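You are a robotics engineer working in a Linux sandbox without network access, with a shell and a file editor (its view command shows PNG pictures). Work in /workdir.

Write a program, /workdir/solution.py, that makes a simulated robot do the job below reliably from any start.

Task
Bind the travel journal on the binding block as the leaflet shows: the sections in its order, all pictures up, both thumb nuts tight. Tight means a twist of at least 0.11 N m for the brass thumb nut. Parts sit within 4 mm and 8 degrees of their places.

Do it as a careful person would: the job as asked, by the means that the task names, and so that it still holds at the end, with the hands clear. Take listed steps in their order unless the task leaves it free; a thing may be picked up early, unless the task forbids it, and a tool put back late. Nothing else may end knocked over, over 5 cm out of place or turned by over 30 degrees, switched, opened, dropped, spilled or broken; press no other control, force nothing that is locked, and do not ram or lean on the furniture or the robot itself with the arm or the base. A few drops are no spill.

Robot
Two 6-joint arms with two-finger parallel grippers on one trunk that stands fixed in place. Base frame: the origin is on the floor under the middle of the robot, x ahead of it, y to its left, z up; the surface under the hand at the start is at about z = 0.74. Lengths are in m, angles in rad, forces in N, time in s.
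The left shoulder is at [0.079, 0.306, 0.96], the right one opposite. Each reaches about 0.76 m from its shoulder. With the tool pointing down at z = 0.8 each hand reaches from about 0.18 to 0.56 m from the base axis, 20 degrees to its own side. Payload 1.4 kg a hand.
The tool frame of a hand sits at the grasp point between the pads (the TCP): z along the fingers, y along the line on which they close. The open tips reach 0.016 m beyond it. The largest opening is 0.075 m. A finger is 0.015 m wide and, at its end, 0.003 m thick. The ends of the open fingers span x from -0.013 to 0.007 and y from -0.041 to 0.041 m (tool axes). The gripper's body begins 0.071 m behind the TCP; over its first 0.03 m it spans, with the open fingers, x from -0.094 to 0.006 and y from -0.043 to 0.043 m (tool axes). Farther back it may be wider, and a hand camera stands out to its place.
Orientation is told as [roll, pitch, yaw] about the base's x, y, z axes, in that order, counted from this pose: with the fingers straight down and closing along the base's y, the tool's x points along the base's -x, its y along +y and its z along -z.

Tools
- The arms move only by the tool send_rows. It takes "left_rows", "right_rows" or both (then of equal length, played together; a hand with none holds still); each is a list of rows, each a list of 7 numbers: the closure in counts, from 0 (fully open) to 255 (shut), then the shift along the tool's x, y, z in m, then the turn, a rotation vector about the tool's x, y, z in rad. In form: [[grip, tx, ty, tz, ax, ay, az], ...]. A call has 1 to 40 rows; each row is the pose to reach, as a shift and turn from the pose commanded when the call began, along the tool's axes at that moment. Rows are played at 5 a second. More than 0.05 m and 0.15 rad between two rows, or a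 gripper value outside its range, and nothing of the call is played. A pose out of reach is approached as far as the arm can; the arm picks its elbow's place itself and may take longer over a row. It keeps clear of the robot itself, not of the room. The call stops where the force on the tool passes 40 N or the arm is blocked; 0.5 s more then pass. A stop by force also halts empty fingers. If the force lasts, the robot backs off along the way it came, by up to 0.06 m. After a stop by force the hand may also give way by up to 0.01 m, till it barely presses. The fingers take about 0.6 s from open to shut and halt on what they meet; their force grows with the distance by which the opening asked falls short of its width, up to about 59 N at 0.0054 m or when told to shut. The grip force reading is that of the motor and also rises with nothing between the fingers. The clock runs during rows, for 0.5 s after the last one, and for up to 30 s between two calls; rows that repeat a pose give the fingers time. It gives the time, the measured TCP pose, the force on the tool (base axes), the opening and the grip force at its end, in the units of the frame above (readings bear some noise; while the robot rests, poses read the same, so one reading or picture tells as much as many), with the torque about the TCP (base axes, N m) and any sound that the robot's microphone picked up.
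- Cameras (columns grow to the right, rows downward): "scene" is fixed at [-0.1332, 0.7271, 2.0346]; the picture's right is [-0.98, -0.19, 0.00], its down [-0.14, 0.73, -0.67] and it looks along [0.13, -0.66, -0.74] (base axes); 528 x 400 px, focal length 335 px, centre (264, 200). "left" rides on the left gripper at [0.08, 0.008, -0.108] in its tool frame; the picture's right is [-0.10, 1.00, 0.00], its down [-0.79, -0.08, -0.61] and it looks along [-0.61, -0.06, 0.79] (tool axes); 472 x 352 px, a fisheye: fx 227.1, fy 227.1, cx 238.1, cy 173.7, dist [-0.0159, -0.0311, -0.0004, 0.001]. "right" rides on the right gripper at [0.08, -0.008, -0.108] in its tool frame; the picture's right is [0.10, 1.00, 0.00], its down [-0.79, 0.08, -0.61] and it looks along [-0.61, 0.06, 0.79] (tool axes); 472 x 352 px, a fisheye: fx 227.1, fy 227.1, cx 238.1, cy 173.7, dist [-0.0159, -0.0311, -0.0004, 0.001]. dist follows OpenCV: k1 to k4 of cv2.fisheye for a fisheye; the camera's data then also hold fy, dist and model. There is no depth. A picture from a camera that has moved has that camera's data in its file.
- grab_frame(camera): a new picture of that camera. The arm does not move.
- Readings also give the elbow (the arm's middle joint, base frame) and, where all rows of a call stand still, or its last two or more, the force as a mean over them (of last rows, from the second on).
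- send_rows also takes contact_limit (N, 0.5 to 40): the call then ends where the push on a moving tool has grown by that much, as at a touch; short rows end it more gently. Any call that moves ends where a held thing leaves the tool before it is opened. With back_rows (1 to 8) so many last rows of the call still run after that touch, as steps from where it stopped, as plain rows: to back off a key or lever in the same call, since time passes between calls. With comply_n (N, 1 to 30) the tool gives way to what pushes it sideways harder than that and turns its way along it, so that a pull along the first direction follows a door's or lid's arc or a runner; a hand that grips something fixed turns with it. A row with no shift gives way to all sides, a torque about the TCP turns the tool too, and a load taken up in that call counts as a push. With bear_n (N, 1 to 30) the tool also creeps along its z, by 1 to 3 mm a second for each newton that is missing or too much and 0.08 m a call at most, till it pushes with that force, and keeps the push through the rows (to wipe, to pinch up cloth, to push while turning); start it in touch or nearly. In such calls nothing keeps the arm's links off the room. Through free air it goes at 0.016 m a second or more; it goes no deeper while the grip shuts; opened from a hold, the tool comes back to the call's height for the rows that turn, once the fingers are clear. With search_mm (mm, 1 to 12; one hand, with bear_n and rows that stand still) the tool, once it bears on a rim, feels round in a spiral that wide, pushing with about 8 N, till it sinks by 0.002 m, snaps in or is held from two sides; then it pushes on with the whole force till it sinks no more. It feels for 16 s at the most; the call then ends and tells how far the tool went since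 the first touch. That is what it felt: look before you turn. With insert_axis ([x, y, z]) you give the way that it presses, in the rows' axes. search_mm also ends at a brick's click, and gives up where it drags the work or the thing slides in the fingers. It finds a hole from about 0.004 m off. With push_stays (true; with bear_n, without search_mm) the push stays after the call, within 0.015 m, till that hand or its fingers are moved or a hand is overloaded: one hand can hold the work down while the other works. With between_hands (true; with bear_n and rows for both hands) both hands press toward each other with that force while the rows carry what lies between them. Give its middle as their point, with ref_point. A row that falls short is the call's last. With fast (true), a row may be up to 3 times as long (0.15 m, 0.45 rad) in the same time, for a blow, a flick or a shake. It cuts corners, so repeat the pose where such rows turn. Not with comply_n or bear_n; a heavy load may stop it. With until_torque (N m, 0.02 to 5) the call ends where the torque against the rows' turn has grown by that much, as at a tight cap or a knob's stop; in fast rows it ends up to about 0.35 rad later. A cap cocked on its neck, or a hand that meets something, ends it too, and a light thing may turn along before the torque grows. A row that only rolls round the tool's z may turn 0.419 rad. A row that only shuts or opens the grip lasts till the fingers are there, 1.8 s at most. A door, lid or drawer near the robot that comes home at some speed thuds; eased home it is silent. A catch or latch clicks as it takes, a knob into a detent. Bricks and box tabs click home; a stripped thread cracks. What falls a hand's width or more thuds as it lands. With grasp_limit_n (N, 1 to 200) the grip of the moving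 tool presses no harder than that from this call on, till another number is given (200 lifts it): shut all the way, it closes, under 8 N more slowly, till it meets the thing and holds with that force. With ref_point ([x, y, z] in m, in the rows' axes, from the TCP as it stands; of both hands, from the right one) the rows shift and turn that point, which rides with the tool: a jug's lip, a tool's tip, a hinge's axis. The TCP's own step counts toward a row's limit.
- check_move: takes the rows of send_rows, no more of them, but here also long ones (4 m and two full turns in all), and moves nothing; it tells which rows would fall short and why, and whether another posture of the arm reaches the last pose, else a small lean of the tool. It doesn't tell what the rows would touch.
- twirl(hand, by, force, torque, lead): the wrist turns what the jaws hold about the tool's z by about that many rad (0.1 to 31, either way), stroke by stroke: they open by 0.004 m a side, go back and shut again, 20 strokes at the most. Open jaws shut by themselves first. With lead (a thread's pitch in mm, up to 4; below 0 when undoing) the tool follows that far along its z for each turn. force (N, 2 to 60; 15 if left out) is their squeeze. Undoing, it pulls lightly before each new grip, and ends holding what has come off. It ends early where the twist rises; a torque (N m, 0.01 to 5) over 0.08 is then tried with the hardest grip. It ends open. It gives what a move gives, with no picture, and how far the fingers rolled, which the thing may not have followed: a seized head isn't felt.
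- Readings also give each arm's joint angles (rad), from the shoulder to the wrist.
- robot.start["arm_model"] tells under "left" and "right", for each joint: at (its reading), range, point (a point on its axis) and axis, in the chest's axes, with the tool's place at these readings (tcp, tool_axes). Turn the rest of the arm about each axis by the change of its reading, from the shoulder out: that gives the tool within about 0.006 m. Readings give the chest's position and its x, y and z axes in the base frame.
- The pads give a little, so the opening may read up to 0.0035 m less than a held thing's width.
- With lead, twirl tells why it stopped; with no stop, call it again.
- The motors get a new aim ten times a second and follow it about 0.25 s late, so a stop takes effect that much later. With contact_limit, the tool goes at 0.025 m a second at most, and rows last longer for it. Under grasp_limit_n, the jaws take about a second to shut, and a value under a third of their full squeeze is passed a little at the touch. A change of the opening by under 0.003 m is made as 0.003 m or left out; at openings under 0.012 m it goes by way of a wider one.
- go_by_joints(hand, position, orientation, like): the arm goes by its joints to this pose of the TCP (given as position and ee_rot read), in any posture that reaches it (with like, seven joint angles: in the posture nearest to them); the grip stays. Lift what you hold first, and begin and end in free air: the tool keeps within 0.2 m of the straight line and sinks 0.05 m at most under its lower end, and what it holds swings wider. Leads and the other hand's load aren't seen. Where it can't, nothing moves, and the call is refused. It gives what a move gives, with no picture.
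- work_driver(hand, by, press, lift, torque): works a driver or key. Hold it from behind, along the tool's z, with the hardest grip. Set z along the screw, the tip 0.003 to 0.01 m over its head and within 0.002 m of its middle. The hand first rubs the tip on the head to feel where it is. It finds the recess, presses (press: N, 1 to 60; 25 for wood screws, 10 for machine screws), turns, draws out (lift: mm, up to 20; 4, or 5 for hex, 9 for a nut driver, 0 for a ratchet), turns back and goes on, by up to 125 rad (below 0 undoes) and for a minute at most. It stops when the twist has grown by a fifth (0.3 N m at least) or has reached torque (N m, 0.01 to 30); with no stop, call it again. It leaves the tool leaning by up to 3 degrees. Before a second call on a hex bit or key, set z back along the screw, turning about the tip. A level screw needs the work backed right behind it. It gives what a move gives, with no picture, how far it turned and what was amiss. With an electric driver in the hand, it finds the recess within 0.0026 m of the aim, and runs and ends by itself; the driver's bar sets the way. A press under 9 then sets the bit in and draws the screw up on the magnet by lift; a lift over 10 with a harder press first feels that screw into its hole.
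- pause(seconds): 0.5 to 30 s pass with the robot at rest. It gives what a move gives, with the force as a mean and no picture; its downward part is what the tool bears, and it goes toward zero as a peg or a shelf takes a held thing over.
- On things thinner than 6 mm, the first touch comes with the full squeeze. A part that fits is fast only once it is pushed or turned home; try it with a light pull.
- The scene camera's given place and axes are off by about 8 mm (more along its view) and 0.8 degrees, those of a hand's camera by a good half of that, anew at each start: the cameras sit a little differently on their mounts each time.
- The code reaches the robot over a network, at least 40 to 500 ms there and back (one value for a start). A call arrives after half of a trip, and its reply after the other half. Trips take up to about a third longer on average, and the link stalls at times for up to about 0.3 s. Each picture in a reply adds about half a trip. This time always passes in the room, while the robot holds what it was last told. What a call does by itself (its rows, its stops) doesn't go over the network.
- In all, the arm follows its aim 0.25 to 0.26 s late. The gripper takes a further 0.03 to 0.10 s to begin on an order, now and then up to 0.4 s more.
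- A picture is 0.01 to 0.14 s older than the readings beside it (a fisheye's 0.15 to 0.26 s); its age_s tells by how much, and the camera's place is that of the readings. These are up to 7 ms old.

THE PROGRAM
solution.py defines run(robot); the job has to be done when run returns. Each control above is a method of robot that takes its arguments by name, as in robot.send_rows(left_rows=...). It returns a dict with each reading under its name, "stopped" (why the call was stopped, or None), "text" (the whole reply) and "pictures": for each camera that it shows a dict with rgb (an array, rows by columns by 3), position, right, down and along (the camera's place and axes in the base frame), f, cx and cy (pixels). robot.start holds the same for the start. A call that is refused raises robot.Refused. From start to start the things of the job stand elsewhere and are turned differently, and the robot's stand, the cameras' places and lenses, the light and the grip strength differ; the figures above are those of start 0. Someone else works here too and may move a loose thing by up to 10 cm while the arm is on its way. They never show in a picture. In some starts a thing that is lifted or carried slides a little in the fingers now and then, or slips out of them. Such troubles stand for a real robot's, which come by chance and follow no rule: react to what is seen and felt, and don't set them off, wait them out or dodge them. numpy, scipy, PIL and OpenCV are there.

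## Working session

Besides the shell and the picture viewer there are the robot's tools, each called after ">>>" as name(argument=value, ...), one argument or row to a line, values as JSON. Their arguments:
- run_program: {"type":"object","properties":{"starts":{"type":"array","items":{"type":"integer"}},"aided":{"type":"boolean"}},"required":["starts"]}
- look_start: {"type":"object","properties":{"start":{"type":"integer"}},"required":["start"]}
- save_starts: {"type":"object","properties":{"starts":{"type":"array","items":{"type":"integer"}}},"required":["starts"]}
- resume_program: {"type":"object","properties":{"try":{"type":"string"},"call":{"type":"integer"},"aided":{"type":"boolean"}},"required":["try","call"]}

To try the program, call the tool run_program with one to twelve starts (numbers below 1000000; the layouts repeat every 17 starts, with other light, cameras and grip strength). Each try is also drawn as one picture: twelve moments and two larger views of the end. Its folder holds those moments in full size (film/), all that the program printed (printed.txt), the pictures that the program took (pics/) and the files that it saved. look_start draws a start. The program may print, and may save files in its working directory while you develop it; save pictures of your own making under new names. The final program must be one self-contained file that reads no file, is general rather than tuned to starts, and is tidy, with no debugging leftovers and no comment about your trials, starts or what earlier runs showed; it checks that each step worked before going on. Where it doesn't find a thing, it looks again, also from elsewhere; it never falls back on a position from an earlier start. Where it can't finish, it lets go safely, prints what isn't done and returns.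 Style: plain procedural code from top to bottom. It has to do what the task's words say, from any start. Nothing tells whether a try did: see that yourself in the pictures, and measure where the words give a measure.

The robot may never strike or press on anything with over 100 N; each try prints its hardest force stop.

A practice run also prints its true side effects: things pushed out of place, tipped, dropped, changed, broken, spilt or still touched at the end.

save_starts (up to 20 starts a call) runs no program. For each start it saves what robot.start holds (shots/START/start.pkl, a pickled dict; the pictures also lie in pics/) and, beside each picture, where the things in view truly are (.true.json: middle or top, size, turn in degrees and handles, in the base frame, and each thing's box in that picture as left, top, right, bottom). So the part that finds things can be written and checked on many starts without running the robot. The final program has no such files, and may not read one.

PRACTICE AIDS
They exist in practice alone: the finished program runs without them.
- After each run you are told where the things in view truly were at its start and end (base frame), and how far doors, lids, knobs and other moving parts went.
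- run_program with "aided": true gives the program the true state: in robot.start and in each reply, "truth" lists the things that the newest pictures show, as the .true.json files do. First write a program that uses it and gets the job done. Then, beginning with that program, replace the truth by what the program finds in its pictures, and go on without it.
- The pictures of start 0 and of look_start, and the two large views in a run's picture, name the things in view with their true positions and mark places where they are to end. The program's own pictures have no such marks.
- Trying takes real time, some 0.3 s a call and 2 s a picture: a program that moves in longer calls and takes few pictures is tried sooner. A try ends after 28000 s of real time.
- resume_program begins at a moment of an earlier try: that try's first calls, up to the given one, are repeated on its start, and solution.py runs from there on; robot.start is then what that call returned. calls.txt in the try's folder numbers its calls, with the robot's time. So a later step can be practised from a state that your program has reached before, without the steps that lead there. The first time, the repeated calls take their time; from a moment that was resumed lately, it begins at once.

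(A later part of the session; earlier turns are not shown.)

```bash
cd /workdir && cat src/60_handling.py && cat src/70_steps.py
```

```text
# ---------------------------------------------------------------- taking and putting down

# How far a held thing may have shifted and turned along the tool's axes.
LOOSENESS = {"plate": (0.003, 0.0005, 0.002, 0.02, 0.05, 0.01), "bar": (0.002, 0.0005, 0.002, 0.005, 0.005, 0.02),
             "washer": (0.002, 0.0005, 0.002, 0.008, 0.005, 0.008), "nut": (0.002, 0.0005, 0.002, 0.008, 0.005, 0.008)}
PLATE_SLIDES = list(product((0,), (0, 0.003), (0, -0.07, 0.07, -0.14, 0.14)))
SMALL_SLIDES = [(x, 0, 0) for x in (0, -0.002, 0.002, -0.004, 0.004, -0.006, 0.006)]


def grips(arm, width):
    return width - 0.0045 < arm.opening < width + 0.003


def hold_at(arm, T):
    """The tool pose that puts the held thing at T."""
    return T @ inverse(arm.held.T)


def lift(job, arm, height, speed=0.05):
    move(job, arm, within_reach(arm, shifted(tool_of(arm), UP * height)), speed=speed, rest=1)


def see_held(job, view):
    """Measures how the held thing sits in the fingers, where it may have slid or tipped. Returns how far it has.

    A small part looks the same when it is nearer and higher, so its height is kept as it was felt.
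    """
    arm, held, tool = view.arm, view.arm.held, tool_at(view.arm, view.q)
    if not grips(arm, held.grasp.width):
        raise RuntimeError("the %s has left the fingers" % held.name)
    small, fits = held.name not in PAINTS, []
    for x, z, pitch in SMALL_SLIDES if small else PLATE_SLIDES:
        guess = tool @ pose(PAD_POINT + (x, 0, z), turn((0, pitch, 0))) @ pose(-PAD_POINT) @ held.T
        lever = np.kron(np.eye(2), tool[:3, :3])
        lever[:3, 3:] = np.cross(tool[:3, :3].T, guess[:3, 3] - apply(tool, PAD_POINT)).T
        covariance = lever @ np.diag(LOOSENESS[kind_of(held.name)]) ** 2 @ lever.T
        if small:
            covariance -= np.outer(covariance[2], covariance[2]) / (covariance[2, 2] + 1e-9)
            fits.append(fit_outline(view, slid_to(view, guess, (tool @ held.T)[2, 3]), outline_of(held.name), covariance, (3, 2, 2)))
        else:
            fits.append(fit_flat(view, guess, outline_of(held.name), covariance, (6, 4, 3, 2)))
        if fits[0].support > 0.8:
            break
    fit = max(fits, key=lambda fit: worth(fit) * ((1.9 if small else 1.3) if fit is fits[0] else 1))
    if fit.support < (0.65 if small else 0.45) or fit.seen < 0.3:
        return 0.0
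    before, held.T = held.T, inverse(tool) @ fit.T
    return np.linalg.norm(apply(held.T, corners_of(held.name)) - apply(before, corners_of(held.name)), axis=1).max()


def feel_floor(job, name, plan, view, T):
    """Touches what a low part lies on with the open fingers, as its height is hard to see. Returns its pose by that."""
    arm, goal, tips = plan.arm, T @ plan.grasp.T, hand_points(plan.grasp.gap)
    floor = T[2, 3] - table_height(T, kind_of(name)) + TABLE_Z
    over = apply(goal, tips)[:, 2].min() - floor
    if not -0.001 < over < 0.004:
        return T
    move(job, arm, shifted(goal, UP * 0.008), within_reach(arm, shifted(goal, UP * (-over - 0.006))), speed=0.03)
    return slid_to(view, T, T[2, 3] + apply(tool_of(arm), tips)[:, 2].min() + 0.001 - floor)


def pick(job, name, plan):
    """Takes a thing; False if it was not as expected."""
    arm, g, thing = plan.arm, plan.grasp, job.things[name]
    arm.gap = g.gap
    above = thing.T @ g.T
    misses = sum(np.linalg.norm(failed[:3, 3] - above[:3, 3]) < 0.012 for failed in job.failed_grasps)
    job.failed_grasps.append(above)
    above = shifted(above, UP * (apply(thing.T, corners_of(name))[:, 2].max() + 0.01 - apply(above, hand_points(g.gap))[:, 2].min()))
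    travel(job, arm, within_reach(arm, above))
    view = look(job, arm)
    T = see(job, view, name)
    if T is None and misses > 1:  # it has just been seen there from elsewhere, once more
        T = thing.T
    if T is None or (name == "back" and holes_first(view, T) is not T):
        job.things[name].sure = False
        return False
    if name in NUTS + WASHERS:
        T = feel_floor(job, name, plan, view, T)
    goal = shifted(T @ g.T, -0.0015 * UP * (name in WASHERS))  # a washer is so flat that the fingertips must brush the floor
    move(job, arm, shifted(goal, UP * 0.008), goal, speed=0.03)
    settle(job, arm, goal, within=(0.001, 0.0012, 0.015, 0.02), tries=3)
    before = tool_of(arm)
    blocked = before[2, 3] - goal[2, 3] > 0.003
    if not blocked:
        set_grip(job, arm, 0, GRIP_FORCE[kind_of(name)] * (1 + 7 * abs(g.point[0])), 7)
    if blocked or not grips(arm, g.width):
        job.things[name].sure = False
        set_grip(job, arm, g.gap, rows=4)
        lift(job, arm, 0.03)
        return False
    arm.held = Record(name=name, T=inverse(before) @ T, points=corners_of(name), grasp=g, origin=T)
    arm.held.T[1, 3] -= apply(arm.held.T, g.point)[1]
    del job.things[name], job.failed_grasps[-1]
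    lift(job, arm, 0.02, speed=0.04)
    see_held(job, look(job, arm))
    return True


def let_go(job, arm, rise=0.03):
    held = arm.held
    job.things[held.name], arm.held = thing_at(tool_of(arm) @ held.T, sure=False), None
    set_grip(job, arm, held.grasp.gap, rows=4)
    lift(job, arm, rise)


def put_down(job, arm, goal):
    """Puts the held thing down at a stop on its way."""
    name, origin = arm.held.name, arm.held.origin
    travel(job, arm, within_reach(arm, hold_at(arm, shifted(goal.T, UP * 0.015))))
    see_held(job, look(job, arm))
    T = hold_at(arm, goal.T)
    lowest = apply(goal.T, corners_of(name))[:, 2].min() if name in PAINTS else apply(T, load_points(arm))[:, 2].min()
    T = shifted(T, UP * (goal.floor + 0.0005 - lowest))
    move(job, arm, shifted(T, UP * 0.008), T, speed=0.03)
    let_go(job, arm)
    thing = job.things[name]
    if name in PAINTS:
        job.things[name] = thing_at(levelled(thing.T, goal.floor + thickness(name)), level=abs(goal.floor - REST_Z) < 1e-6)
    else:
        stance = thing.T if is_lying(thing.T) else upright(thing.T)
        height = goal.floor - TABLE_Z + table_height(stance, kind_of(name))
        job.things[name] = thing_at(shifted(stance, UP * (height - stance[2, 3])), goal.floor == BLOCK_Z, not is_lying(origin))


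def slide(job, name, contact, direction, length):
    """Slides a thing with the shut fingertips, after the plates that lie in its way."""
    length, ahead = free_way(job, name, contact, direction, length)
    if ahead:
        find(job, ahead)
        gap = (job.things[ahead].T[:3, 3] - job.things[name].T[:3, 3]) @ direction - 2 * PLATE_HALF[1]
        if gap - length < FINGER_ROOM:
            slide(job, ahead, contact, direction, length - gap + FINGER_ROOM + 0.004)
            gap = (job.things[ahead].T[:3, 3] - job.things[name].T[:3, 3]) @ direction - 2 * PLATE_HALF[1]
            length = min(length, gap - 0.8 * FINGER_ROOM)
    hook = plan_hook(job, name, contact, direction, length) if length > 0.003 else None
    if hook is None:
        return
    arm, thing = hook.arm, job.things[name]
    arm.gap = 0.0
    top = apply(thing.T, corners_of(name))[:, 2].max()
    rise = top + 0.008 - apply(hook.first, hand_points(0))[:, 2].min()
    travel(job, arm, within_reach(arm, shifted(hook.first, UP * rise)))
    move(job, arm, hook.first, speed=0.03)
    settle(job, arm, hook.first, within=(0.003, 0.001, 0.05, 0.05), tries=2)
    job.things[name] = thing_at(pushed(thing.T, contact, direction, length), sure=False)
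    move(job, arm, hook.last, speed=0.03)
    move(job, arm, within_reach(arm, shifted(hook.last, UP * rise - 0.004 * direction)), rest=1)
    find(job, name)


def fetch(job, name, goals, rise):
    """Takes a thing in a grasp that suits one of the goals. It may be slid nearer or change hands on the way."""
    def best_plan(T):
        grasps = grasps_for(name, T)
        direct = None if is_lying(T) else plan_move(job, name, T, grasps, goals, rise)
        if cost_of(direct) <= 2 or (direct and stops >= 2):
            return direct
        relay = plan_move(job, name, T, grasps, stops_for(job, name, spare_places(job, name, T), goals, rise), 0.015)
        return min(direct, relay, key=cost_of)

    stops = 0
    for _ in range(12):
        find(job, name)
        T = job.things[name].T
        plan = best_plan(T)
        way = plan_slide(job, name, lambda T: cost_of(best_plan(T)), cost_of(plan)) if plan is None or plan.grasp.cost > 1.3 else None
        if way:
            slide(job, name, way.contact, way.direction, way.length)
            if distance(job.things[name].T, T) > 0.005:
                continue
        if plan is None:
            raise RuntimeError("there is no way to take the %s" % name)
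        if pick(job, name, plan):
            if any(plan.goal is goal for goal in goals):
                return plan
            put_down(job, plan.arm, plan.goal)
            stops += 1
    raise RuntimeError("the %s could not be taken" % name)


def free_hands(job):
    """After a mishap: notes what was lost, puts down what is still held and lifts the hands."""
    for arm in job.arms.values():
        take_readings(job, job.robot.pause(seconds=1.0))
        held = arm.held
        if held and not grips(arm, held.grasp.width):
            job.things[held.name] = thing_at(levelled(tool_of(arm) @ held.T, REST_Z), sure=False)
            arm.held = None
        elif held:
            lift(job, arm, max(TRAVEL_Z - apply(tool_of(arm), load_points(arm))[:, 2].min(), 0.001), speed=0.03)
            g = Record(**{**vars(held.grasp), "T": inverse(held.T)})
            plan = plan_move(job, held.name, None, [g], spare_places(job, held.name, tool_of(arm) @ held.T), 0.015, [arm])
            floor = apply(held.origin, corners_of(held.name))[:, 2].min()
            put_down(job, arm, plan.goal if plan else goal_at(held.origin, floor=floor))
        elif arm.opening < arm.gap - 0.002 or (arm.gap == 0 and arm.opening > 0.002):
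            set_grip(job, arm, min(arm.opening + 0.012, FULL_OPENING), rows=4)


def persist(job, step, *arguments):
    """Tries a step till it has worked; after a few mishaps the last one is passed on."""
    mishap = None
    for _ in range(6):
        try:
            if mishap:
                free_hands(job)
            if "block" in job.things and not job.things["block"].sure:
                find_block(job)
            return step(job, *arguments)
        except (RuntimeError, job.robot.Refused) as error:
            mishap = error
    raise RuntimeError(mishap)


# ---------------------------------------------------------------- the bar, the plates and the rings

# Where to try next after a miss: along the line of sight and across it.
RETRIES = 1e-3 * np.array([(0, 0), (0, 0), (2, 0), (-2, 0), (0, 1.5), (0, -1.5), (4, 0), (-4, 0), (1, 0), (-1, 0)])
# The same for the bar: along its length, and turned.
BAR_RETRIES = 1e-3 * np.array([(0, 0), (1.4, 0), (-1.4, 0), (0, 25), (0, -25), (2.7, 0), (-2.7, 0), (0, 0)])
# Where to urge the bar on the pocket's rim, across its base and along it; friction takes most of the way.
RUBS = 1e-3 * np.array([(0, 0), (7, 0), (-7, 0), (7, 4), (-7, 4), (7, -4), (-7, -4)])
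# Once it has sunk it is urged both ways along its length, as one end may still lie on the rim.
SETTLING_RUBS = 1e-3 * np.array([(0, 5), (0, -5), (0, 1)])
POSTS_SPREAD = np.array([0.001, 0.001, 0.0003, 0.005, 0.005, 0.02])


def retry_offset(view, point, retry):
    toward = unit((view.T[:3, 3] - point) * (1, 1, 0))
    return retry[0] * toward + retry[1] * np.cross(UP, toward)


def too_high(arm, T, point):
    """How far a point of the held thing is above where it would be with the thing at T."""
    return apply(tool_of(arm) @ arm.held.T, point)[2] - apply(T, point)[2]


def feel_height(job, arm, T, doubt):
    """Stands the held part at T for a moment, to learn how low it sits in the fingers; by up to doubt the touch may be off."""
    travel(job, arm, within_reach(arm, hold_at(arm, shifted(T, UP * 0.012))), rest=0)
    move(job, arm, within_reach(arm, hold_at(arm, shifted(T, UP * -0.0055))), speed=0.02)
    view, lower = look(job, arm), too_high(arm, T, (0, 0, 0))
    part = tool_of(arm) @ arm.held.T
    arm.held.T = inverse(tool_of(arm)) @ slid_to(view, part, part[2, 3] - lower + np.clip(lower / 2, -doubt, doubt))
    see_held(job, view)


def enter(job, arm, T, point, depth):
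    """Lowers the held thing through the pose where a point of it should enter, and on by depth.

    The shoulder alone brings it there, so that no other joint's friction can spoil the aim.
    """
    at, height = apply(arm.held.T, point), apply(T, point)[2]
    q = arm.q + arm.play
    inside = sunk(arm, q, at, height - 0.0015)
    path = [q + share * (inside - q) for share in eased(abs(inside - q)[1], 0.005)]
    path += straight_path(arm, tool_at(arm, inside), shifted(tool_at(arm, inside), UP * (0.0015 - depth)), 0.02)
    follow(job, arm, path)


def line_up(job, arm, T, point, within):
    """Holds the held thing a little above a pose, so that a point of it is on target when the shoulder sinks."""
    goal, at = hold_at(arm, T), apply(arm.held.T, point)
    above = tool_at(arm, sunk(arm, joints_at(arm, goal), at, apply(T, point)[2] + 0.0045))
    move(job, arm, shifted(above, UP * 0.003), above, speed=0.05)
    settle(job, arm, goal, at, within, tries=6, ahead=True)


def block_in(job, view):
    """The block's pose as the carrying hand sees it, or None; once the posts stand on it, they show it too."""
    seen = see_block(job, view)
    B = job.things["block"].T if seen is None else seen
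    if view.arm.held.name != "bar":
        lowest, tips = stack_height(job) + 0.007, (0, 0, POST_TOP)
        fit = fit_outline(past_load(view), B @ POCKET, lambda eye: post_edges(eye, lowest), POSTS_SPREAD, (3, 2, 2))
        if fit.support > 0.5:
            return between(shifted(B, apply(fit.T, tips) - apply(B @ POCKET, tips)), job.things["block"].T, 0.35)
    return seen


def look_at_block(job, arm):
    """A picture by the carrying hand, and the block's pose in it; if it is hidden, the hand steps aside for a look."""
    start, view = tool_of(arm), look(job, arm)
    see_held(job, view)
    B, ahead = block_in(job, view), unit(start[:3, 0] * (1, 1, 0))
    for way in (ahead, np.cross(UP, ahead), np.cross(ahead, UP)):
        aside = within_reach(arm, shifted(start, 0.05 * way + 0.01 * UP))
        if B is None and room_at(arm, aside[None])[1][0] > -0.03:
            travel(job, arm, aside)
            B = block_in(job, look(job, arm))
            travel(job, arm, start)
    if B is None:
        job.things["block"].sure = False
        raise RuntimeError("the block is not where it was")
    return view, B


def checking_views(job, arm, point, away):
    """Pictures of what a hand has just let go, as many as are asked for: first from where it is, then from two sides."""
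    yield look(job, arm)
    for swing in (0.75, -0.75):
        yield look_at(job, point, away, swing)


def bar_is_seated(job, arm):
    """Whether two views show the bar's base in the pocket and its posts upright."""
    verdicts = []
    for view in checking_views(job, arm, apply(job.things["block"].T @ POCKET, (0, 0, 0.03)), 0.07):
        B = see(job, past_things(job, view, ["bar"]), "block", seen=0.2)
        seat = (job.things["block"].T if B is None else B) @ POCKET
        fit = fit_small(placed(view), seat, "bar", (0.002, 0.002, 0.001, 0.05, 0.05, 0.04))
        if B is not None and fit.support > 0.6:
            foot, top = apply(fit.T, np.outer((0.004, 0.05), UP)) - apply(seat, np.outer((0.004, 0.05), UP))
            ray = unit(seat[:3, 3] - view.T[:3, 3])
            verdicts.append(np.linalg.norm(np.cross(foot, ray)) < 0.0018 and abs(top @ unit(np.cross(ray, UP))) < 0.0025)
        if len(verdicts) == 2:
            break
    return bool(verdicts) and all(verdicts)


def stand_bar_on_block(job, goals):
    """Stands the bar on the block beside its pocket, where it rights itself and can be taken anew at a known height."""
    B = job.things["block"].T
    spots = [goal_at(B @ flat_pose(u, 0, 0.005, yaw), 3 * abs(u), 1, BLOCK_Z) for u in (-0.025, 0, 0.025, 0.05)
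             for yaw in np.arange(24) * np.pi / 12]
    plan = fetch(job, "bar", stops_for(job, "bar", spots, goals, 0.03), 0.03)
    travel(job, plan.arm, within_reach(plan.arm, hold_at(plan.arm, shifted(plan.goal.T, UP * 0.015))))
    plan.goal.T = look_at_block(job, plan.arm)[1] @ inverse(B) @ plan.goal.T
    put_down(job, plan.arm, plan.goal)


def rub_in(job, arm, T):
    """Sets the held bar down at T, on the pocket's rim, and slides it about by the wrist. Returns whether it sank."""
    at, start = arm.held.T[:3, 3], arm.q + arm.play
    pressed = sunk(arm, start, at, T[2, 3] - 0.0065)
    _, axes, points = chain(arm.hand, pressed)
    levers = np.cross(axes, T[:3, 3] - points)[:, :2].T * (0, 0, 0, 1, 1, 0)

    def rub_along(start, rubs):
        path = []
        for end in pressed + rubs @ (np.linalg.pinv(levers) @ T[:2, :2]).T:
            path += [start + share * (end - start) for share in eased(np.abs(end - start).max(), 0.006)]
            start = end
        follow(job, arm, path)
        return start

    for rub in RUBS:
        start = rub_along(start, rub[None])
        if too_high(arm, T, (0, 0, 0)) < -0.0025:
            rub_along(start, SETTLING_RUBS)
            return True
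    return False


def set_bar(job):
    seats = [POCKET, POCKET @ flat_pose(0, 0, 0, np.pi)]
    goals = [goal_at(job.things["block"].T @ seat, slant_cost=4) for seat in seats]
    find(job, "bar")
    if abs(job.things["bar"].T[2, 3] - BLOCK_Z) > 0.002 or lean_of(job.things["bar"].T) > 0.1:
        stand_bar_on_block(job, goals)
    goals = [goal_at(job.things["block"].T @ seat, slant_cost=4) for seat in seats]
    plan = fetch(job, "bar", goals, 0.03)
    arm, rim = plan.arm, seats[plan.goal is goals[1]] @ pose(-POCKET[2, 3] * UP)
    feel_height(job, arm, job.things["block"].T @ pose((0.022, 0, 0)) @ rim, 0)
    for along, twist in BAR_RETRIES:
        travel(job, arm, hold_at(arm, shifted(job.things["block"].T @ rim, UP * 0.014)))
        view, B = look_at_block(job, arm)
        T = slid_to(view, B @ rim, BLOCK_Z) @ flat_pose(0, along, 0, twist)
        line_up(job, arm, T, (0, 0, 0), (0.0007, 0.001, 0.035, 0.008))
        if rub_in(job, arm, T):
            break
    else:
        raise RuntimeError("the bar does not go into its pocket")
    let_go(job, arm)
    if not bar_is_seated(job, arm):
        raise RuntimeError("the bar is not in its pocket")
    note_on_block(job, "bar", POCKET)


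def beside(arm, T, B):
    """The tool pose moved off the block's side, toward the robot, so that the camera sees past the load."""
    across = B[:3, 1] * -np.sign(B[:3, 1] @ turn((0, 0, bearing(arm, T[:3, 3])[0]))[:, 0])
    options = np.array([shifted(T, way * across) for way in (0.09, 0.075, 0.06, -0.075)])
    return within_reach(arm, options[np.minimum(room_at(arm, options)[1], 0).argmax()])


def plate_is_down(job, arm, name, seat):
    T = job.things["block"].T @ seat
    for view in checking_views(job, arm, T[:3, 3], 0.06):
        fit = fit_outline(view, T, outline_of(name), (0.003, 0.003, 0.002, 0.02, 0.02, 0.05), (8, 5, 3, 2, 2))
        if fit.support > 0.45 and np.abs(apply(fit.T, HOLES) - apply(T, HOLES)).max() < 0.0065 and lean_of(fit.T) < 0.1:
            return True
    return False


def lay_plate(job, name):
    seat = pose((0, 0, stack_height(job) + thickness(name)))
    entry = POCKET[2, 3] + POST_TOP + thickness(name)
    plan = fetch(job, name, [goal_at(shifted(job.things["block"].T @ seat, UP * 0.013), slant_cost=1)], entry - seat[2, 3] - 0.008)
    arm, holes = plan.arm, HOLES.mean(0)
    for retry in RETRIES:
        B = job.things["block"].T
        travel(job, arm, beside(arm, hold_at(arm, B @ pose((0, 0, entry + 0.008))), B))
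        view, B = look_at_block(job, arm)
        B = shifted(B, retry_offset(view, apply(B, holes), retry))
        travel(job, arm, within_reach(arm, hold_at(arm, B @ pose((0, 0, entry + 0.011)))), rest=0)
        for _ in range(3):
            line_up(job, arm, B @ pose((0, 0, entry)), holes, (0.0007, 0.001, 0.035, 0.015))
            if see_held(job, look(job, arm)) < 0.0012:
                break
        tips = apply(hold_at(arm, np.eye(4)), hand_points(arm.opening))[:, 2].min()
        release = seat[2, 3] - thickness(name) - min(tips, -thickness(name) - 0.003) + 0.0015
        depth = np.clip(entry - release, 0.007, 0.01)
        enter(job, arm, B @ pose((0, 0, entry)), holes, depth)
        see_held(job, look(job, arm))
        if too_high(arm, B @ pose((0, 0, entry)), holes) < -0.55 * depth:
            break
        lift(job, arm, 0.01)
    else:
        raise RuntimeError("the %s does not go over the posts" % name)
    if release < entry - 0.012:
        move(job, arm, hold_at(arm, B @ pose((0, 0, release))), speed=0.04)
        if too_high(arm, B @ pose((0, 0, release)), holes) > 0.007:
            raise RuntimeError("the %s sticks on the posts" % name)
    let_go(job, arm)
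    if not plate_is_down(job, arm, name, seat):
        raise RuntimeError("the %s does not lie on the stack" % name)
    note_on_block(job, name, seat)


def feel_nut(job, arm, R):
    """Feels how low the held nut sits in the fingers, on a free spot of the front cover."""
    boxes, height = obstacles(job), stack_height(job) + NUT_HEIGHT / 2
    spots = [pose(apply(job.things["block"].T, (u, 0, height)), R) for u in np.arange(-0.045, 0.03, 0.015)]
    T = min(spots, key=lambda T: 9 * (not hand_fits(boxes, hold_at(arm, T), arm.opening + 0.004))
            + min(strain(arm, hold_at(arm, T)[None], 0.01)[0], 5))
    feel_height(job, arm, T, 0.001)


def thread_ring(job, name, hole, half, lowest):
    """Puts a washer or a nut over a post and lets it go there; half is half its height, and lowest where it comes to rest."""
    tip = hole + (0, 0, POCKET[2, 3] + POST_TOP)
    spot = apply(job.things["block"].T, tip)
    plan = fetch(job, name, [goal_at(flat_pose(*spot, yaw), slant_cost=9) for yaw in np.arange(24) * np.pi / 12], half + 0.016)
    arm, R = plan.arm, plan.goal.T[:3, :3]
    if name in NUTS:
        feel_nut(job, arm, R)
    away = unit((spot - (hold_at(arm, plan.goal.T) @ arm.mount)[:3, 3]) * (1, 1, 0))
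    for retry in RETRIES:
        travel(job, arm, within_reach(arm, hold_at(arm, pose(spot + 0.008 * away + UP * (half + 0.02), R))))
        view, B = look_at_block(job, arm)
        spot = apply(B, tip) + retry_offset(view, apply(B, tip), retry)
        entry, enough = pose(spot + UP * half, R), 0.006 if name in WASHERS else 0.003
        line_up(job, arm, entry, (0, 0, 0), (0.0005, 0.001, 0.05, 0.1))
        enter(job, arm, entry, (0, 0, 0), 0.007)
        if 0.002 < -too_high(arm, entry, (0, 0, 0)) < enough:
            move(job, arm, shifted(tool_of(arm), UP * -enough), speed=0.02)
        if -too_high(arm, entry, (0, 0, 0)) > enough:
            break
    else:
        raise RuntimeError("the %s does not go over its post" % name)
    let_go(job, arm, 0.015)
    seat = pose(hole + (0, 0, lowest))
    T = shifted(job.things["block"].T @ seat, (spot - apply(job.things["block"].T, tip)) * (0.5, 0.5, 0))
    for view in checking_views(job, arm, T[:3, 3], 0.04):
        fit = fit_small(view, T, kind_of(name))
        if fit.support > 0.5 and fit.merit > 0.35 and np.linalg.norm(fit.T[:3, 3] - T[:3, 3]) < 0.0045:
            return note_on_block(job, name, seat)
    raise RuntimeError("the %s is not on its post" % name)


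def put_washer(job, name, hole):
    thread_ring(job, name, hole, WASHER_HEIGHT / 2, stack_height(job) + WASHER_HEIGHT / 2)


def put_nut(job, name, hole):
    thread_ring(job, name, hole, NUT_HEIGHT / 2, POCKET[2, 3] + POST_TOP)


def square_stack(job):
    """Evens up the stack's sides between the fingers."""
    find_block(job)
    B, width = job.things["block"].T, 2 * PLATE_HALF[1]
    grasps = [grasp((u, 0, 0.012), yaw, tilt, roll, width, 12 * (0.06 - u) + abs(tilt) + 20 * abs(roll), -0.001, spare=0.019)
              for u in np.arange(-0.03, 0.07, 0.015) for yaw in (0, np.pi) for tilt in np.radians((-24, -12, 0, 12, 24, 33))
              for roll in (0, -0.03, 0.03)]
    plan = plan_move(job, "block", None, grasps, [goal_at(B)], 0.045)
    if plan is None:
        return
    arm = plan.arm
    arm.gap = FULL_OPENING
    travel(job, arm, shifted(B @ plan.grasp.T, UP * 0.048))
    seen = see_block(job, look(job, arm))
    T = (B if seen is None else seen) @ plan.grasp.T
    move(job, arm, shifted(T, UP * 0.044), T, speed=0.04)
    settle(job, arm, T, within=(0.0007, 0.002, 0.015, 0.015), tries=3)
    set_grip(job, arm, 0, 10, 8)
    set_grip(job, arm, FULL_OPENING, rows=4)
    lift(job, arm, 0.048)
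```

```bash
cd /workdir && cat harness.py dv.py; ls runs/034_start4 runs/034_start11; tail -40 runs/034_start4/trace.txt | cut -c1-220
```

```text
# ================================================================ development harness (not part of the final program)
import pickle, sys, time, traceback, os
np.set_printoptions(linewidth=220, suppress=True, precision=2)
RESUME = None
STOP_AFTER = None
TR = Record(file=None, depth=0, robot=None)


class Spy:
    def __init__(s, robot, n=0):
        s.r = robot; s.start = robot.start; s.Refused = robot.Refused; s.n = n; s.t = robot.start.get('time', 0)
        s.truth = robot.start.get('truth'); s.log = []; s.views = []; s.tag = ''; s.last = robot.start

    def __getattr__(s, n):
        f = getattr(s.r, n)

        def g(**k):
            s.n += 1
            try:
                r = f(**k)
            except s.Refused as e:
                say(f'[REFUSED {n}: {e}]'); raise
            s.t = r.get('time', s.t); s.truth = r.get('truth', s.truth)
            if 'left_position' in r: s.last = r
            s.log.append((s.n, n, k, {a: b for a, b in r.items() if a not in ('pictures', 'truth')}))
            if r.get('stopped'): say(f'[STOPPED {n}: {r["stopped"]}]')
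            for line in r.get('text', '').splitlines():
                if 'sound' in line.lower() or 'heard' in line.lower(): say('[SOUND ' + line + ']')
            return r
        return g


def say(text):
    TR.file.write(f'{TR.robot.n:4d} {TR.robot.t:6.0f} ' + ' ' * TR.depth + text + '\n'); TR.file.flush()


def brief(x):
    if x is None or isinstance(x, (bool, np.bool_, str, int)): return str(x)
    if isinstance(x, (float, np.floating)): return f'{x:.4g}'
    if isinstance(x, np.ndarray) and x.shape == (4, 4):
        return '<%.1f %.1f %.1f y%.1f l%.1f>' % (*(x[:3, 3] * 1e3), np.degrees(yaw_of(x)), np.degrees(np.arccos(np.clip(abs(x[2, 2]), 0, 1))))
    if isinstance(x, np.ndarray): return str(np.round(x * 1e3, 1)) if x.size < 7 else '.'
    if isinstance(x, Record):
        d = vars(x)
        if 'robot' in d: return ''
        if 'hand' in d and 'image' not in d: return x.hand[0].upper()
        if 'grasp' in d and 'goal' in d:
            g = x.grasp; R = g.T[:3, :3]
            return f"{x.arm.hand[0].upper()} c{x.cost:.1f} p{brief(g.point)} t{np.degrees(g.tilt):.0f} r{np.degrees(np.arcsin(R[2,1])):.0f} y{np.degrees(np.arctan2(-R[0,1],R[1,1])):.0f}" + (' via' + brief(x.goal.T) if x.goal.floor else '')
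        if 'support' in d: return f"fit s{x.support:.2f} v{x.seen:.2f} m{d.get('merit', 0):.2f} {brief(x.T)}"
        if 'low' in d and 'tilt' in d: return f"{x.arm.hand[0].upper()} t{np.degrees(x.tilt):.0f} {x.low:.2f}..{x.high:.2f}"
        if 'first' in d: return f"{x.arm.hand[0].upper()} {brief(x.first)} {brief(x.last)}"
        if 'contact' in d: return f"c{brief(x.contact)} d{brief(x.direction)} l{x.length:.3f}"
        return ''
    if isinstance(x, (tuple, list)): return '(' + ','.join(brief(y) for y in x) + ')' if len(x) < 5 else '.'
    return ''


def traced(name, nest, args=True, when=None):
    f = globals()[name]

    def g(*a, **k):
        caller = sys._getframe(1).f_code.co_name
        if when and caller not in when: return f(*a, **k)
        head = name + ' ' + (' '.join(filter(None, (brief(x) for x in a))) if args else '')
        if nest: say(head); TR.depth += 1
        t0 = time.process_time()
        try:
            r = f(*a, **k)
        except RuntimeError as e:
            if not getattr(e, 'said', 0): say(f'!! {name}: {e}'); e.said = 1
            raise
        finally:
            TR.depth -= nest
        dt = time.process_time() - t0
        if not nest: say(head + ' -> ' + brief(r) + (f' ({dt:.0f}s cpu)' if dt > 3 else ''))
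        elif r is not None: say(' ' + name + ' -> ' + brief(r))
        return r
    globals()[name] = g


for _n in 'survey feel_nut set_bar stand_bar_on_block lay_plate put_washer put_nut square_stack tighten pick put_down slide inspect_small inspect_plate find_block free_hands bar_is_seated plate_is_down clear_away'.split():
    if _n in globals(): traced(_n, 1, _n != 'put_down')
for _n in 'see see_held too_high rub_in feel_floor plan_slide plan_hook plan_strokes grip_nut likely_places'.split():
    if _n in globals(): traced(_n, 0, _n in ('see', 'likely_places'))
traced('plan_move', 0, False); traced('settle', 0, False); traced('swing', 0, False); traced("look_at_block", 0, False)
traced('fit_outline', 0, False, ("block_in", "plate_is_down", 'grip_nut', 'see', 'inspect_plate'))
traced('fit_small', 0, False, ('see', 'bar_is_seated', 'thread_ring', 'tighten', 'inspect_small'))
_set_grip = set_grip


def set_grip(job, arm, gap, *a, **k):
    _set_grip(job, arm, gap, *a, **k)
    if gap == 0: say(f'shut -> {arm.opening * 1e3:.1f}')


DROP = {}
DROPPED = {}
_pick = pick


def pick(job, name, plan):
    ok = _pick(job, name, plan)
    DROPPED[name] = DROPPED.get(name, 0) + ok
    if ok and DROPPED[name] in DROP.get(kind_of(name), ()):
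        arm, chance = plan.arm, np.random.default_rng(int(job.robot.t * 10))
        lift(job, arm, chance.uniform(0.001, 0.025))
        arm.gap = min(plan.grasp.width + 0.008, FULL_OPENING)
        try:
            move(job, arm, within_reach(arm, shifted(tool_of(arm), np.r_[chance.normal(size=2) * 0.01, 0.05])), speed=0.12)
        except RuntimeError:
            set_grip(job, arm, arm.gap, rows=4)
        say('## forced drop of ' + name)
        raise RuntimeError('forced drop')
    return ok


_look = look


def look(job, arm):
    v = _look(job, arm); r = job.robot
    r.views.append(dict(n=r.n, tag=sys._getframe(1).f_code.co_name + ':' + r.tag, hand=arm.hand, q=v.q, T=v.T.copy(),
                        rgb=np.round(v.image * GREY).astype(np.uint8), opening=arm.opening, mount=arm.mount, lens=arm.lens, truth=r.truth,
                        held=None if arm.held is None else (arm.held.name, arm.held.T.copy()), things={k: t.T.copy() for k, t in job.things.items()}))
    return v


def checkpoint(job, name):
    r = job.robot; job.robot = None
    pickle.dump((r.n, job), open(f'ck_{name}.pkl', 'wb')); job.robot = r
    say(f'## checkpoint {name}')


_persist = persist
STEP = Record(k=0)


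def persist(job, step, *arguments):
    TR.job = job
    job.robot.tag = arguments[0] if arguments else ''
    if RESUME and STEP.k <= RESUME[1]:
        if STEP.k == RESUME[1]:
            n, old = pickle.load(open(f'/workdir/runs/{RESUME[0]}/ck_{RESUME[1]}.pkl', 'rb'))
            old.robot = job.robot; old.robot.n = n; vars(job).update(vars(old))
        elif STEP.k == 0:
            job.order = pickle.load(open(f'/workdir/runs/{RESUME[0]}/ck_0.pkl', 'rb'))[1].order
        STEP.k += 1
        return
    if STOP_AFTER is not None and STEP.k > STOP_AFTER: return
    _persist(job, step, *arguments)
    checkpoint(job, STEP.k); STEP.k += 1


_run = run


def run(robot):
    TR.file = open('trace.txt', 'w'); TR.robot = Spy(robot); STEP.k = 0; TR.depth = 0; DROPPED.clear()
    try:
        _run(TR.robot)
    except Exception:
        say(traceback.format_exc()); print(traceback.format_exc()[-600:])
    finally:
        pickle.dump(dict(views=TR.robot.views, log=TR.robot.log), open('dev.pkl', 'wb')); checkpoint(TR.job, 'end')
        text = open('trace.txt').read()
        print(f'calls {TR.robot.n} t {TR.robot.t:.0f} pictures {len(TR.robot.views)} mishaps {text.count("!!")}')
import glob,pickle,sys
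for f in sorted(glob.glob('/workdir/src/*.py')): exec(compile(open(f).read(),f,'exec'))
np.set_printoptions(linewidth=220,suppress=True,precision=2)
def nominal(h):
    R=Rotation.from_rotvec([-0.4967,-0.5476,1.6012] if h=='left' else [-0.5334,-0.4838,1.4155]).as_matrix()
    return pose((0.08,0.008*SIDE[h],-0.108),R)
def oldviews(d):
    log=pickle.load(open(f'/workdir/runs/{d}/log.pkl','rb')); last=log[0][2]; V=[]; prev={h:None for h in HANDS}; cmd={}
    for n,k,r in log:
        if r and 'left_position' in r: last=r
        if n=='cmd': cmd[k['h']]=pose(k['p'],k['R'])
        if n=='grab_frame':
            h=k['camera']; pic=r['pictures'][h]; Tt=read_pose(last,h)
            V.append(Record(hand=h,rgb=pic['rgb'],image=pic['rgb'].astype(np.float32)/110,lens=make_lens(pic),opening=last[h+'_opening'],tool=Tt,q=joints_for(h,Tt),qc=joints_for(h,cmd[h]),reply=last))
    M={}
    for h in HANDS:
        w=[v for v in V if v.hand==h and v.tool[2,3]>1.1 and v.opening>0.07]
        if w: M[h],s=find_mount(w[0],nominal(h),w[0].opening); print(d,h,difference(M[h],nominal(h))*1e3,round(s,2))
        else: M[h]=nominal(h)
    for v in V: v.mount=M[v.hand]; v.T=v.tool@v.mount; v.clear=clear_mask(v.lens,v.mount,v.opening)
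    return V
def draw(view,items,sc=3,box=None,mask=True):
    rgb=view.rgb.copy()
    if mask: rgb[...,2]=np.where(view.clear>0,rgb[...,2],np.maximum(rgb[...,2],110))
    im=cv2.resize(rgb[...,::-1],None,fx=sc,fy=sc,interpolation=cv2.INTER_CUBIC)
    for uv,col in items:
        for u in np.reshape(uv,(-1,2)): cv2.circle(im,tuple(np.round(((u+0.5)*sc-0.5)*16).astype(int).tolist()),16,col,-1,cv2.LINE_AA,shift=4)
    if box is not None: x,y,w,h=[int(b*sc) for b in box]; im=im[max(y,0):y+h,max(x,0):x+w]
    return np.ascontiguousarray(im[::-1,::-1])
def fitpts(view,f):
    if not f.count: return []
    return [(f.found.pixels[f.good],(0,255,0)),(f.found.pixels[~f.good],(0,0,255))]
def sheet(ims,out,cols):
    H=max(i.shape[0] for i in ims); W=max(i.shape[1] for i in ims)
    ims=[cv2.copyMakeBorder(i,0,H-i.shape[0]+2,0,W-i.shape[1]+2,0) for i in ims]
    while len(ims)%cols: ims.append(np.zeros_like(ims[0]))
    cv2.imwrite(out,np.vstack([np.hstack(ims[i:i+cols]) for i in range(0,len(ims),cols)]))
COLS=[(200,0,0),(0,140,0),(0,0,220),(160,0,160),(0,140,200),(120,120,0),(0,0,0),(120,120,120)]
def plot(series,w=300,h=260,title='',line=True):
    im=np.full((h,w,3),255,np.uint8); X=np.concatenate([s[0] for s in series]); Y=np.concatenate([s[1] for s in series])
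    x0,x1,y0,y1=X.min(),X.max()+1e-9,Y.min(),Y.max()+1e-9
    f=lambda x,y:(int(30+(x-x0)/(x1-x0)*(w-36)),int(h-16-(y-y0)/(y1-y0)*(h-30)))
    def ticks(a,b):
        s=10**np.floor(np.log10((b-a)/2.5)); s*=[1,2,5][int(np.searchsorted([2,5],(b-a)/2.5/s))]; return np.arange(np.ceil(a/s),b/s)*s
    for t in ticks(x0,x1): cv2.line(im,f(t,y0),f(t,y1),(220,220,220)); cv2.putText(im,f'{t:g}',(f(t,y0)[0]-8,h-3),0,0.35,(0,0,0))
    for t in ticks(y0,y1): cv2.line(im,f(x0,t),f(x1,t),(220,220,220)); cv2.putText(im,f'{t:g}',(1,f(x0,t)[1]+3),0,0.35,(0,0,0))
    for k,(x,y) in enumerate(series):
        P=[f(a,b) for a,b in zip(x,y)]
        if line: cv2.polylines(im,[np.array(P)],False,COLS[k%8],1,cv2.LINE_AA)
        for p in P: cv2.circle(im,p,1+(not line),COLS[k%8],-1)
    cv2.putText(im,title,(34,11),0,0.4,(0,0,0)); return im
def rect(view,P,z,u0,u1,v0,v1,res=0.00025,grid=10):
    U,W=np.meshgrid(np.arange(u0,u1,res)+res/2,np.arange(v1,v0,-res)-res/2); uv=project(view,apply(P,np.stack([U,W,U*0+z],-1)))
    im=cv2.remap(view.rgb,uv.astype(np.float32),None,cv2.INTER_CUBIC)[...,::-1].copy(); ov=im.copy()
    for x in range(int(np.ceil(u0*1000/grid))*grid,int(u1*1000)+1,grid):
        c=int(round((x/1000-u0)/res)); cv2.line(ov,(c,0),(c,9999),(255,255,255) if x else (0,255,255))
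        if x%(2*grid)==0: cv2.putText(im,str(x),(c+2,10),0,0.4,(255,255,255));cv2.putText(ov,str(x),(c+2,10),0,0.4,(255,255,255))
    for y in range(int(np.ceil(v0*1000/grid))*grid,int(v1*1000)+1,grid):
        c=int(round((v1-y/1000)/res)); cv2.line(ov,(0,c),(9999,c),(255,255,255) if y else (0,255,255))
        if y%(2*grid)==0: cv2.putText(im,str(y),(2,c-2),0,0.4,(255,255,255));cv2.putText(ov,str(y),(2,c-2),0,0.4,(255,255,255))
    return cv2.addWeighted(im,0.7,ov,0.3,0)
NAMES={'black':'back','brown':'front','binding':'block'}
def truth_poses(T):
    out={}
    for t in T:
        if 'yaw' not in t: continue
        n=t['name'].split()[0]; n=NAMES.get(n,n)
        if 'section' in t['name'] or 'cover' in t['name']: out[n]=flat_pose(*t['centre'][:2],t['centre'][2]+0.002,np.radians(t['yaw']))
        elif n=='block': out[n]=flat_pose(*t['centre'][:2],0.77,np.radians(t['yaw']))
    return out
def quiet(f,*a):
    import io,contextlib
    with contextlib.redirect_stdout(io.StringIO()): return f(*a)

# ---- dev harness
import os,time,traceback
class Spy:
    def __init__(s,robot,n=0): s.r=robot; s.start=robot.start; s.Refused=robot.Refused; s.n=n; s.last=robot.start; s.t=robot.start.get('time',0); s.truth=robot.start.get('truth'); s.log=[]; s.views=[]; s.tag=''
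    def __getattr__(s,n):
        f=getattr(s.r,n)
        def g(**k):
            s.n+=1
            r=f(**k); s.t=r.get('time',s.t); s.truth=r.get('truth',s.truth)
            if 'left_position' in r: s.last=r
            s.log.append((s.n,n,k,{a:b for a,b in r.items() if a not in('pictures','truth')}))
            if r.get('stopped'): print(f'   [call {s.n} {n} stopped: {r["stopped"]}]')
            return r
        return g
_look=look
def look(job,arm):
    v=_look(job,arm); r=job.robot
    r.views.append(dict(n=r.n,tag=sys._getframe(1).f_code.co_name+':'+r.tag,hand=arm.hand,q=v.q,T=v.T.copy(),rgb=np.round(v.image*GREY).astype(np.uint8),opening=arm.opening,mount=arm.mount,lens=arm.lens,truth=r.truth,held=None if arm.held is None else (arm.held.name,arm.held.T.copy()),things={k:t.T.copy() for k,t in job.things.items()}))
    return v
def checkpoint(job,name):
    r=job.robot; job.robot=None
    pickle.dump((r.n,job),open(f'ck_{name}.pkl','wb')); job.robot=r; print(f'## checkpoint {name} call {r.n} t={r.t}')
def restore(robot,path):
    n,job=pickle.load(open(path,'rb')); job.robot=Spy(robot,n); return job
def finish(job):
    r=job.robot; pickle.dump(dict(views=r.views,log=r.log),open('dev.pkl','wb')); checkpoint(job,'end')
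def loadviews(d,recal=True):
    D=pickle.load(open(f'/workdir/runs/{d}/dev.pkl','rb')); job=pickle.load(open(f'/workdir/runs/{d}/ck_end.pkl','rb'))[1]; V=[]
    for x in D['views']:
        v=Record(**x); v.arm=job.arms[v.hand]; v.image=v.rgb.astype(np.float32)/GREY; v.clear=clear_mask(v.lens,v.arm.mount,v.opening)
        if recal: placed(v)
        V.append(v)
    return job,V,D['log']
def mm(T): return np.round(np.r_[T[:3,3]*1000,np.degrees(yaw_of(T))],1)
def show(V,out='v/a.png',cols=3,sc=1.2):
    ims=[]
    for v in V:
        im=cv2.resize(np.ascontiguousarray(v.rgb[::-1,::-1,::-1]),None,fx=sc,fy=sc,interpolation=cv2.INTER_CUBIC)
        cv2.putText(im,f'{v.n} {v.hand[0]} {v.tag}',(3,14),0,0.45,(0,255,255),1); ims.append(im)
    sheet(ims,out,cols)
def all_truth(job):
    out=[]
    for T in [job.robot.start.get('truth')]+[v['truth'] for v in job.robot.views]:
        for t in T or []:
            if 'centre' in t and not any(o['name']==t['name'] and np.linalg.norm(np.subtract(o['centre'],t['centre']))<0.004 for o in out): out.append(t)
    return out
def report(job):
    T=truth_poses(all_truth(job))
    print('errors',job.errors[:15]*1e3,job.errors[15:]*1e3,len(job.sightings))
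    for n in FLAT_THINGS:
        print(n,(mm(job.things[n].T)-mm(T[n])) if n in job.things and n in T else 'MISSING' if n not in job.things else 'notruth',end='; ')
    print()
def recal(job,V):
    V=[v for v in V if v.tag[:5]!='learn' and 'hand' not in v.tag]
    for it in range(2):
        job.sightings=[]
        for v in V:
            for n in FLAT_THINGS:
                t=job.things[n]; f=fit_outline(placed(v),t.T,outline_of(n),CLOSE*2,(5,3,2.5,2))
                if f.support>0.65 and f.seen>0.45 and distance(v.T,t.T)<0.3: note_sighting(job,v,f,t)
        calibrate(job,3)
    for v in V: placed(v)
def truth_shift(job):
    T=truth_poses(job.truth); return np.r_[np.median([job.things[n].T[:2,3]-T[n][:2,3] for n in T if n in job.things],0),0]
def zoom(v,p,half=0.02,size=240,items=(),gamma=1):
    c=project(v,p); r=half*v.lens.f/np.linalg.norm(np.subtract(p,v.T[:3,3])); k=size/(2*r)
    A=np.array([[-k,0,size/2+k*c[0]],[0,-k,size/2+k*c[1]]]); im=cv2.warpAffine((255*(v.rgb[...,::-1]/255.)**gamma).astype(np.uint8),A,(size,size),flags=cv2.INTER_CUBIC)
    for uv,col in items:
        for u in np.reshape(uv,(-1,2)): cv2.circle(im,tuple(np.round((A@np.r_[u,1])*16).astype(int).tolist()),14,col,-1,cv2.LINE_AA,shift=4)
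    return im
def read_pose(reply, hand):
    return pose(reply[hand + "_position"], Rotation.from_euler("xyz", reply[hand + "_ee_rot"]).as_matrix() @ TOOL_DOWN)
runs/034_start11:
calls.txt
ck_0.pkl
ck_1.pkl
ck_end.pkl
dev.pkl
film
film.png
pics
printed.txt
solution.py
trace.txt

runs/034_start4:
calls.txt
ck_0.pkl
ck_1.pkl
ck_end.pkl
dev.pkl
film
film.png
pics
printed.txt
solution.py
trace.txt
 124    297   see_held  -> 0.000569
 124    297   fit_outline  -> fit s0.96 v0.64 m0.00 <450.9 174.8 772.3 y-85.7 l1.0>
 124    297   fit_outline  -> fit s0.95 v0.64 m0.00 <449.9 175.0 771.3 y-85.7 l0.5>
 124    297   see block 0.12 -> <449.9 175.0 771.3 y-85.7 l0.0>
 124    297   look_at_block  -> (,<449.9 175.0 771.3 y-85.7 l0.0>)
 124    297   put_down 
 125    302    [STOPPED send_rows: stopped in row 18 (right hand): the held thing left the tool; the commanded pose is now the measured one]
 127    304    !! put_down: the right arm was stopped: stopped in row 18 (right hand): the held thing left the tool; the commanded pose is now the measured one
 127    304 free_hands 
 129    307 set_bar 
 129    307  inspect_small bar
 132    318   fit_small  -> fit s0.30 v1.00 m0.00 <450.0 124.2 755.3 y60.4 l0.2>
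 134    325   fit_small  -> fit s0.11 v1.00 m0.00 <448.1 122.7 754.1 y62.3 l0.0>
 134    325   inspect_small -> False
 142    342  likely_places (,,,) bar -> () (7s cpu)
 172    400  likely_places . bar -> (<443.4 87.2 777.8 y-94.1 l51.1>,<460.6 -355.8 717.8 y11.1 l46.5>,<426.6 385.9 734.0 y-11.6 l22.4>) (15s cpu)
 172    400  inspect_small bar
 175    425   fit_small  -> fit s0.57 v1.00 m0.57 <443.9 85.9 776.4 y-94.4 l50.9>
 177    432   fit_small  -> fit s0.68 v1.00 m0.68 <442.5 86.8 780.0 y-94.9 l50.9>
 177    432   inspect_small -> True
 177    432  stand_bar_on_block (,)
 177    432   plan_move  -> None
 177    432   plan_slide  -> None
 177    432   !! stand_bar_on_block: there is no way to take the bar
 177    432 free_hands 
 179    436 set_bar 
 179    436  stand_bar_on_block (,)
 179    436   plan_move  -> None
 179    436   plan_slide  -> None
 179    436   !! stand_bar_on_block: there is no way to take the bar
 179    436 free_hands 
 181    439 set_bar 
 181    439  stand_bar_on_block (,)
 181    439   plan_move  -> None
 181    439   plan_slide  -> None
 181    439   !! stand_bar_on_block: there is no way to take the bar
 181    439 clear_away 
 181    439  free_hands 
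 185    449 ## checkpoint 1
 185    449 ## checkpoint end
```

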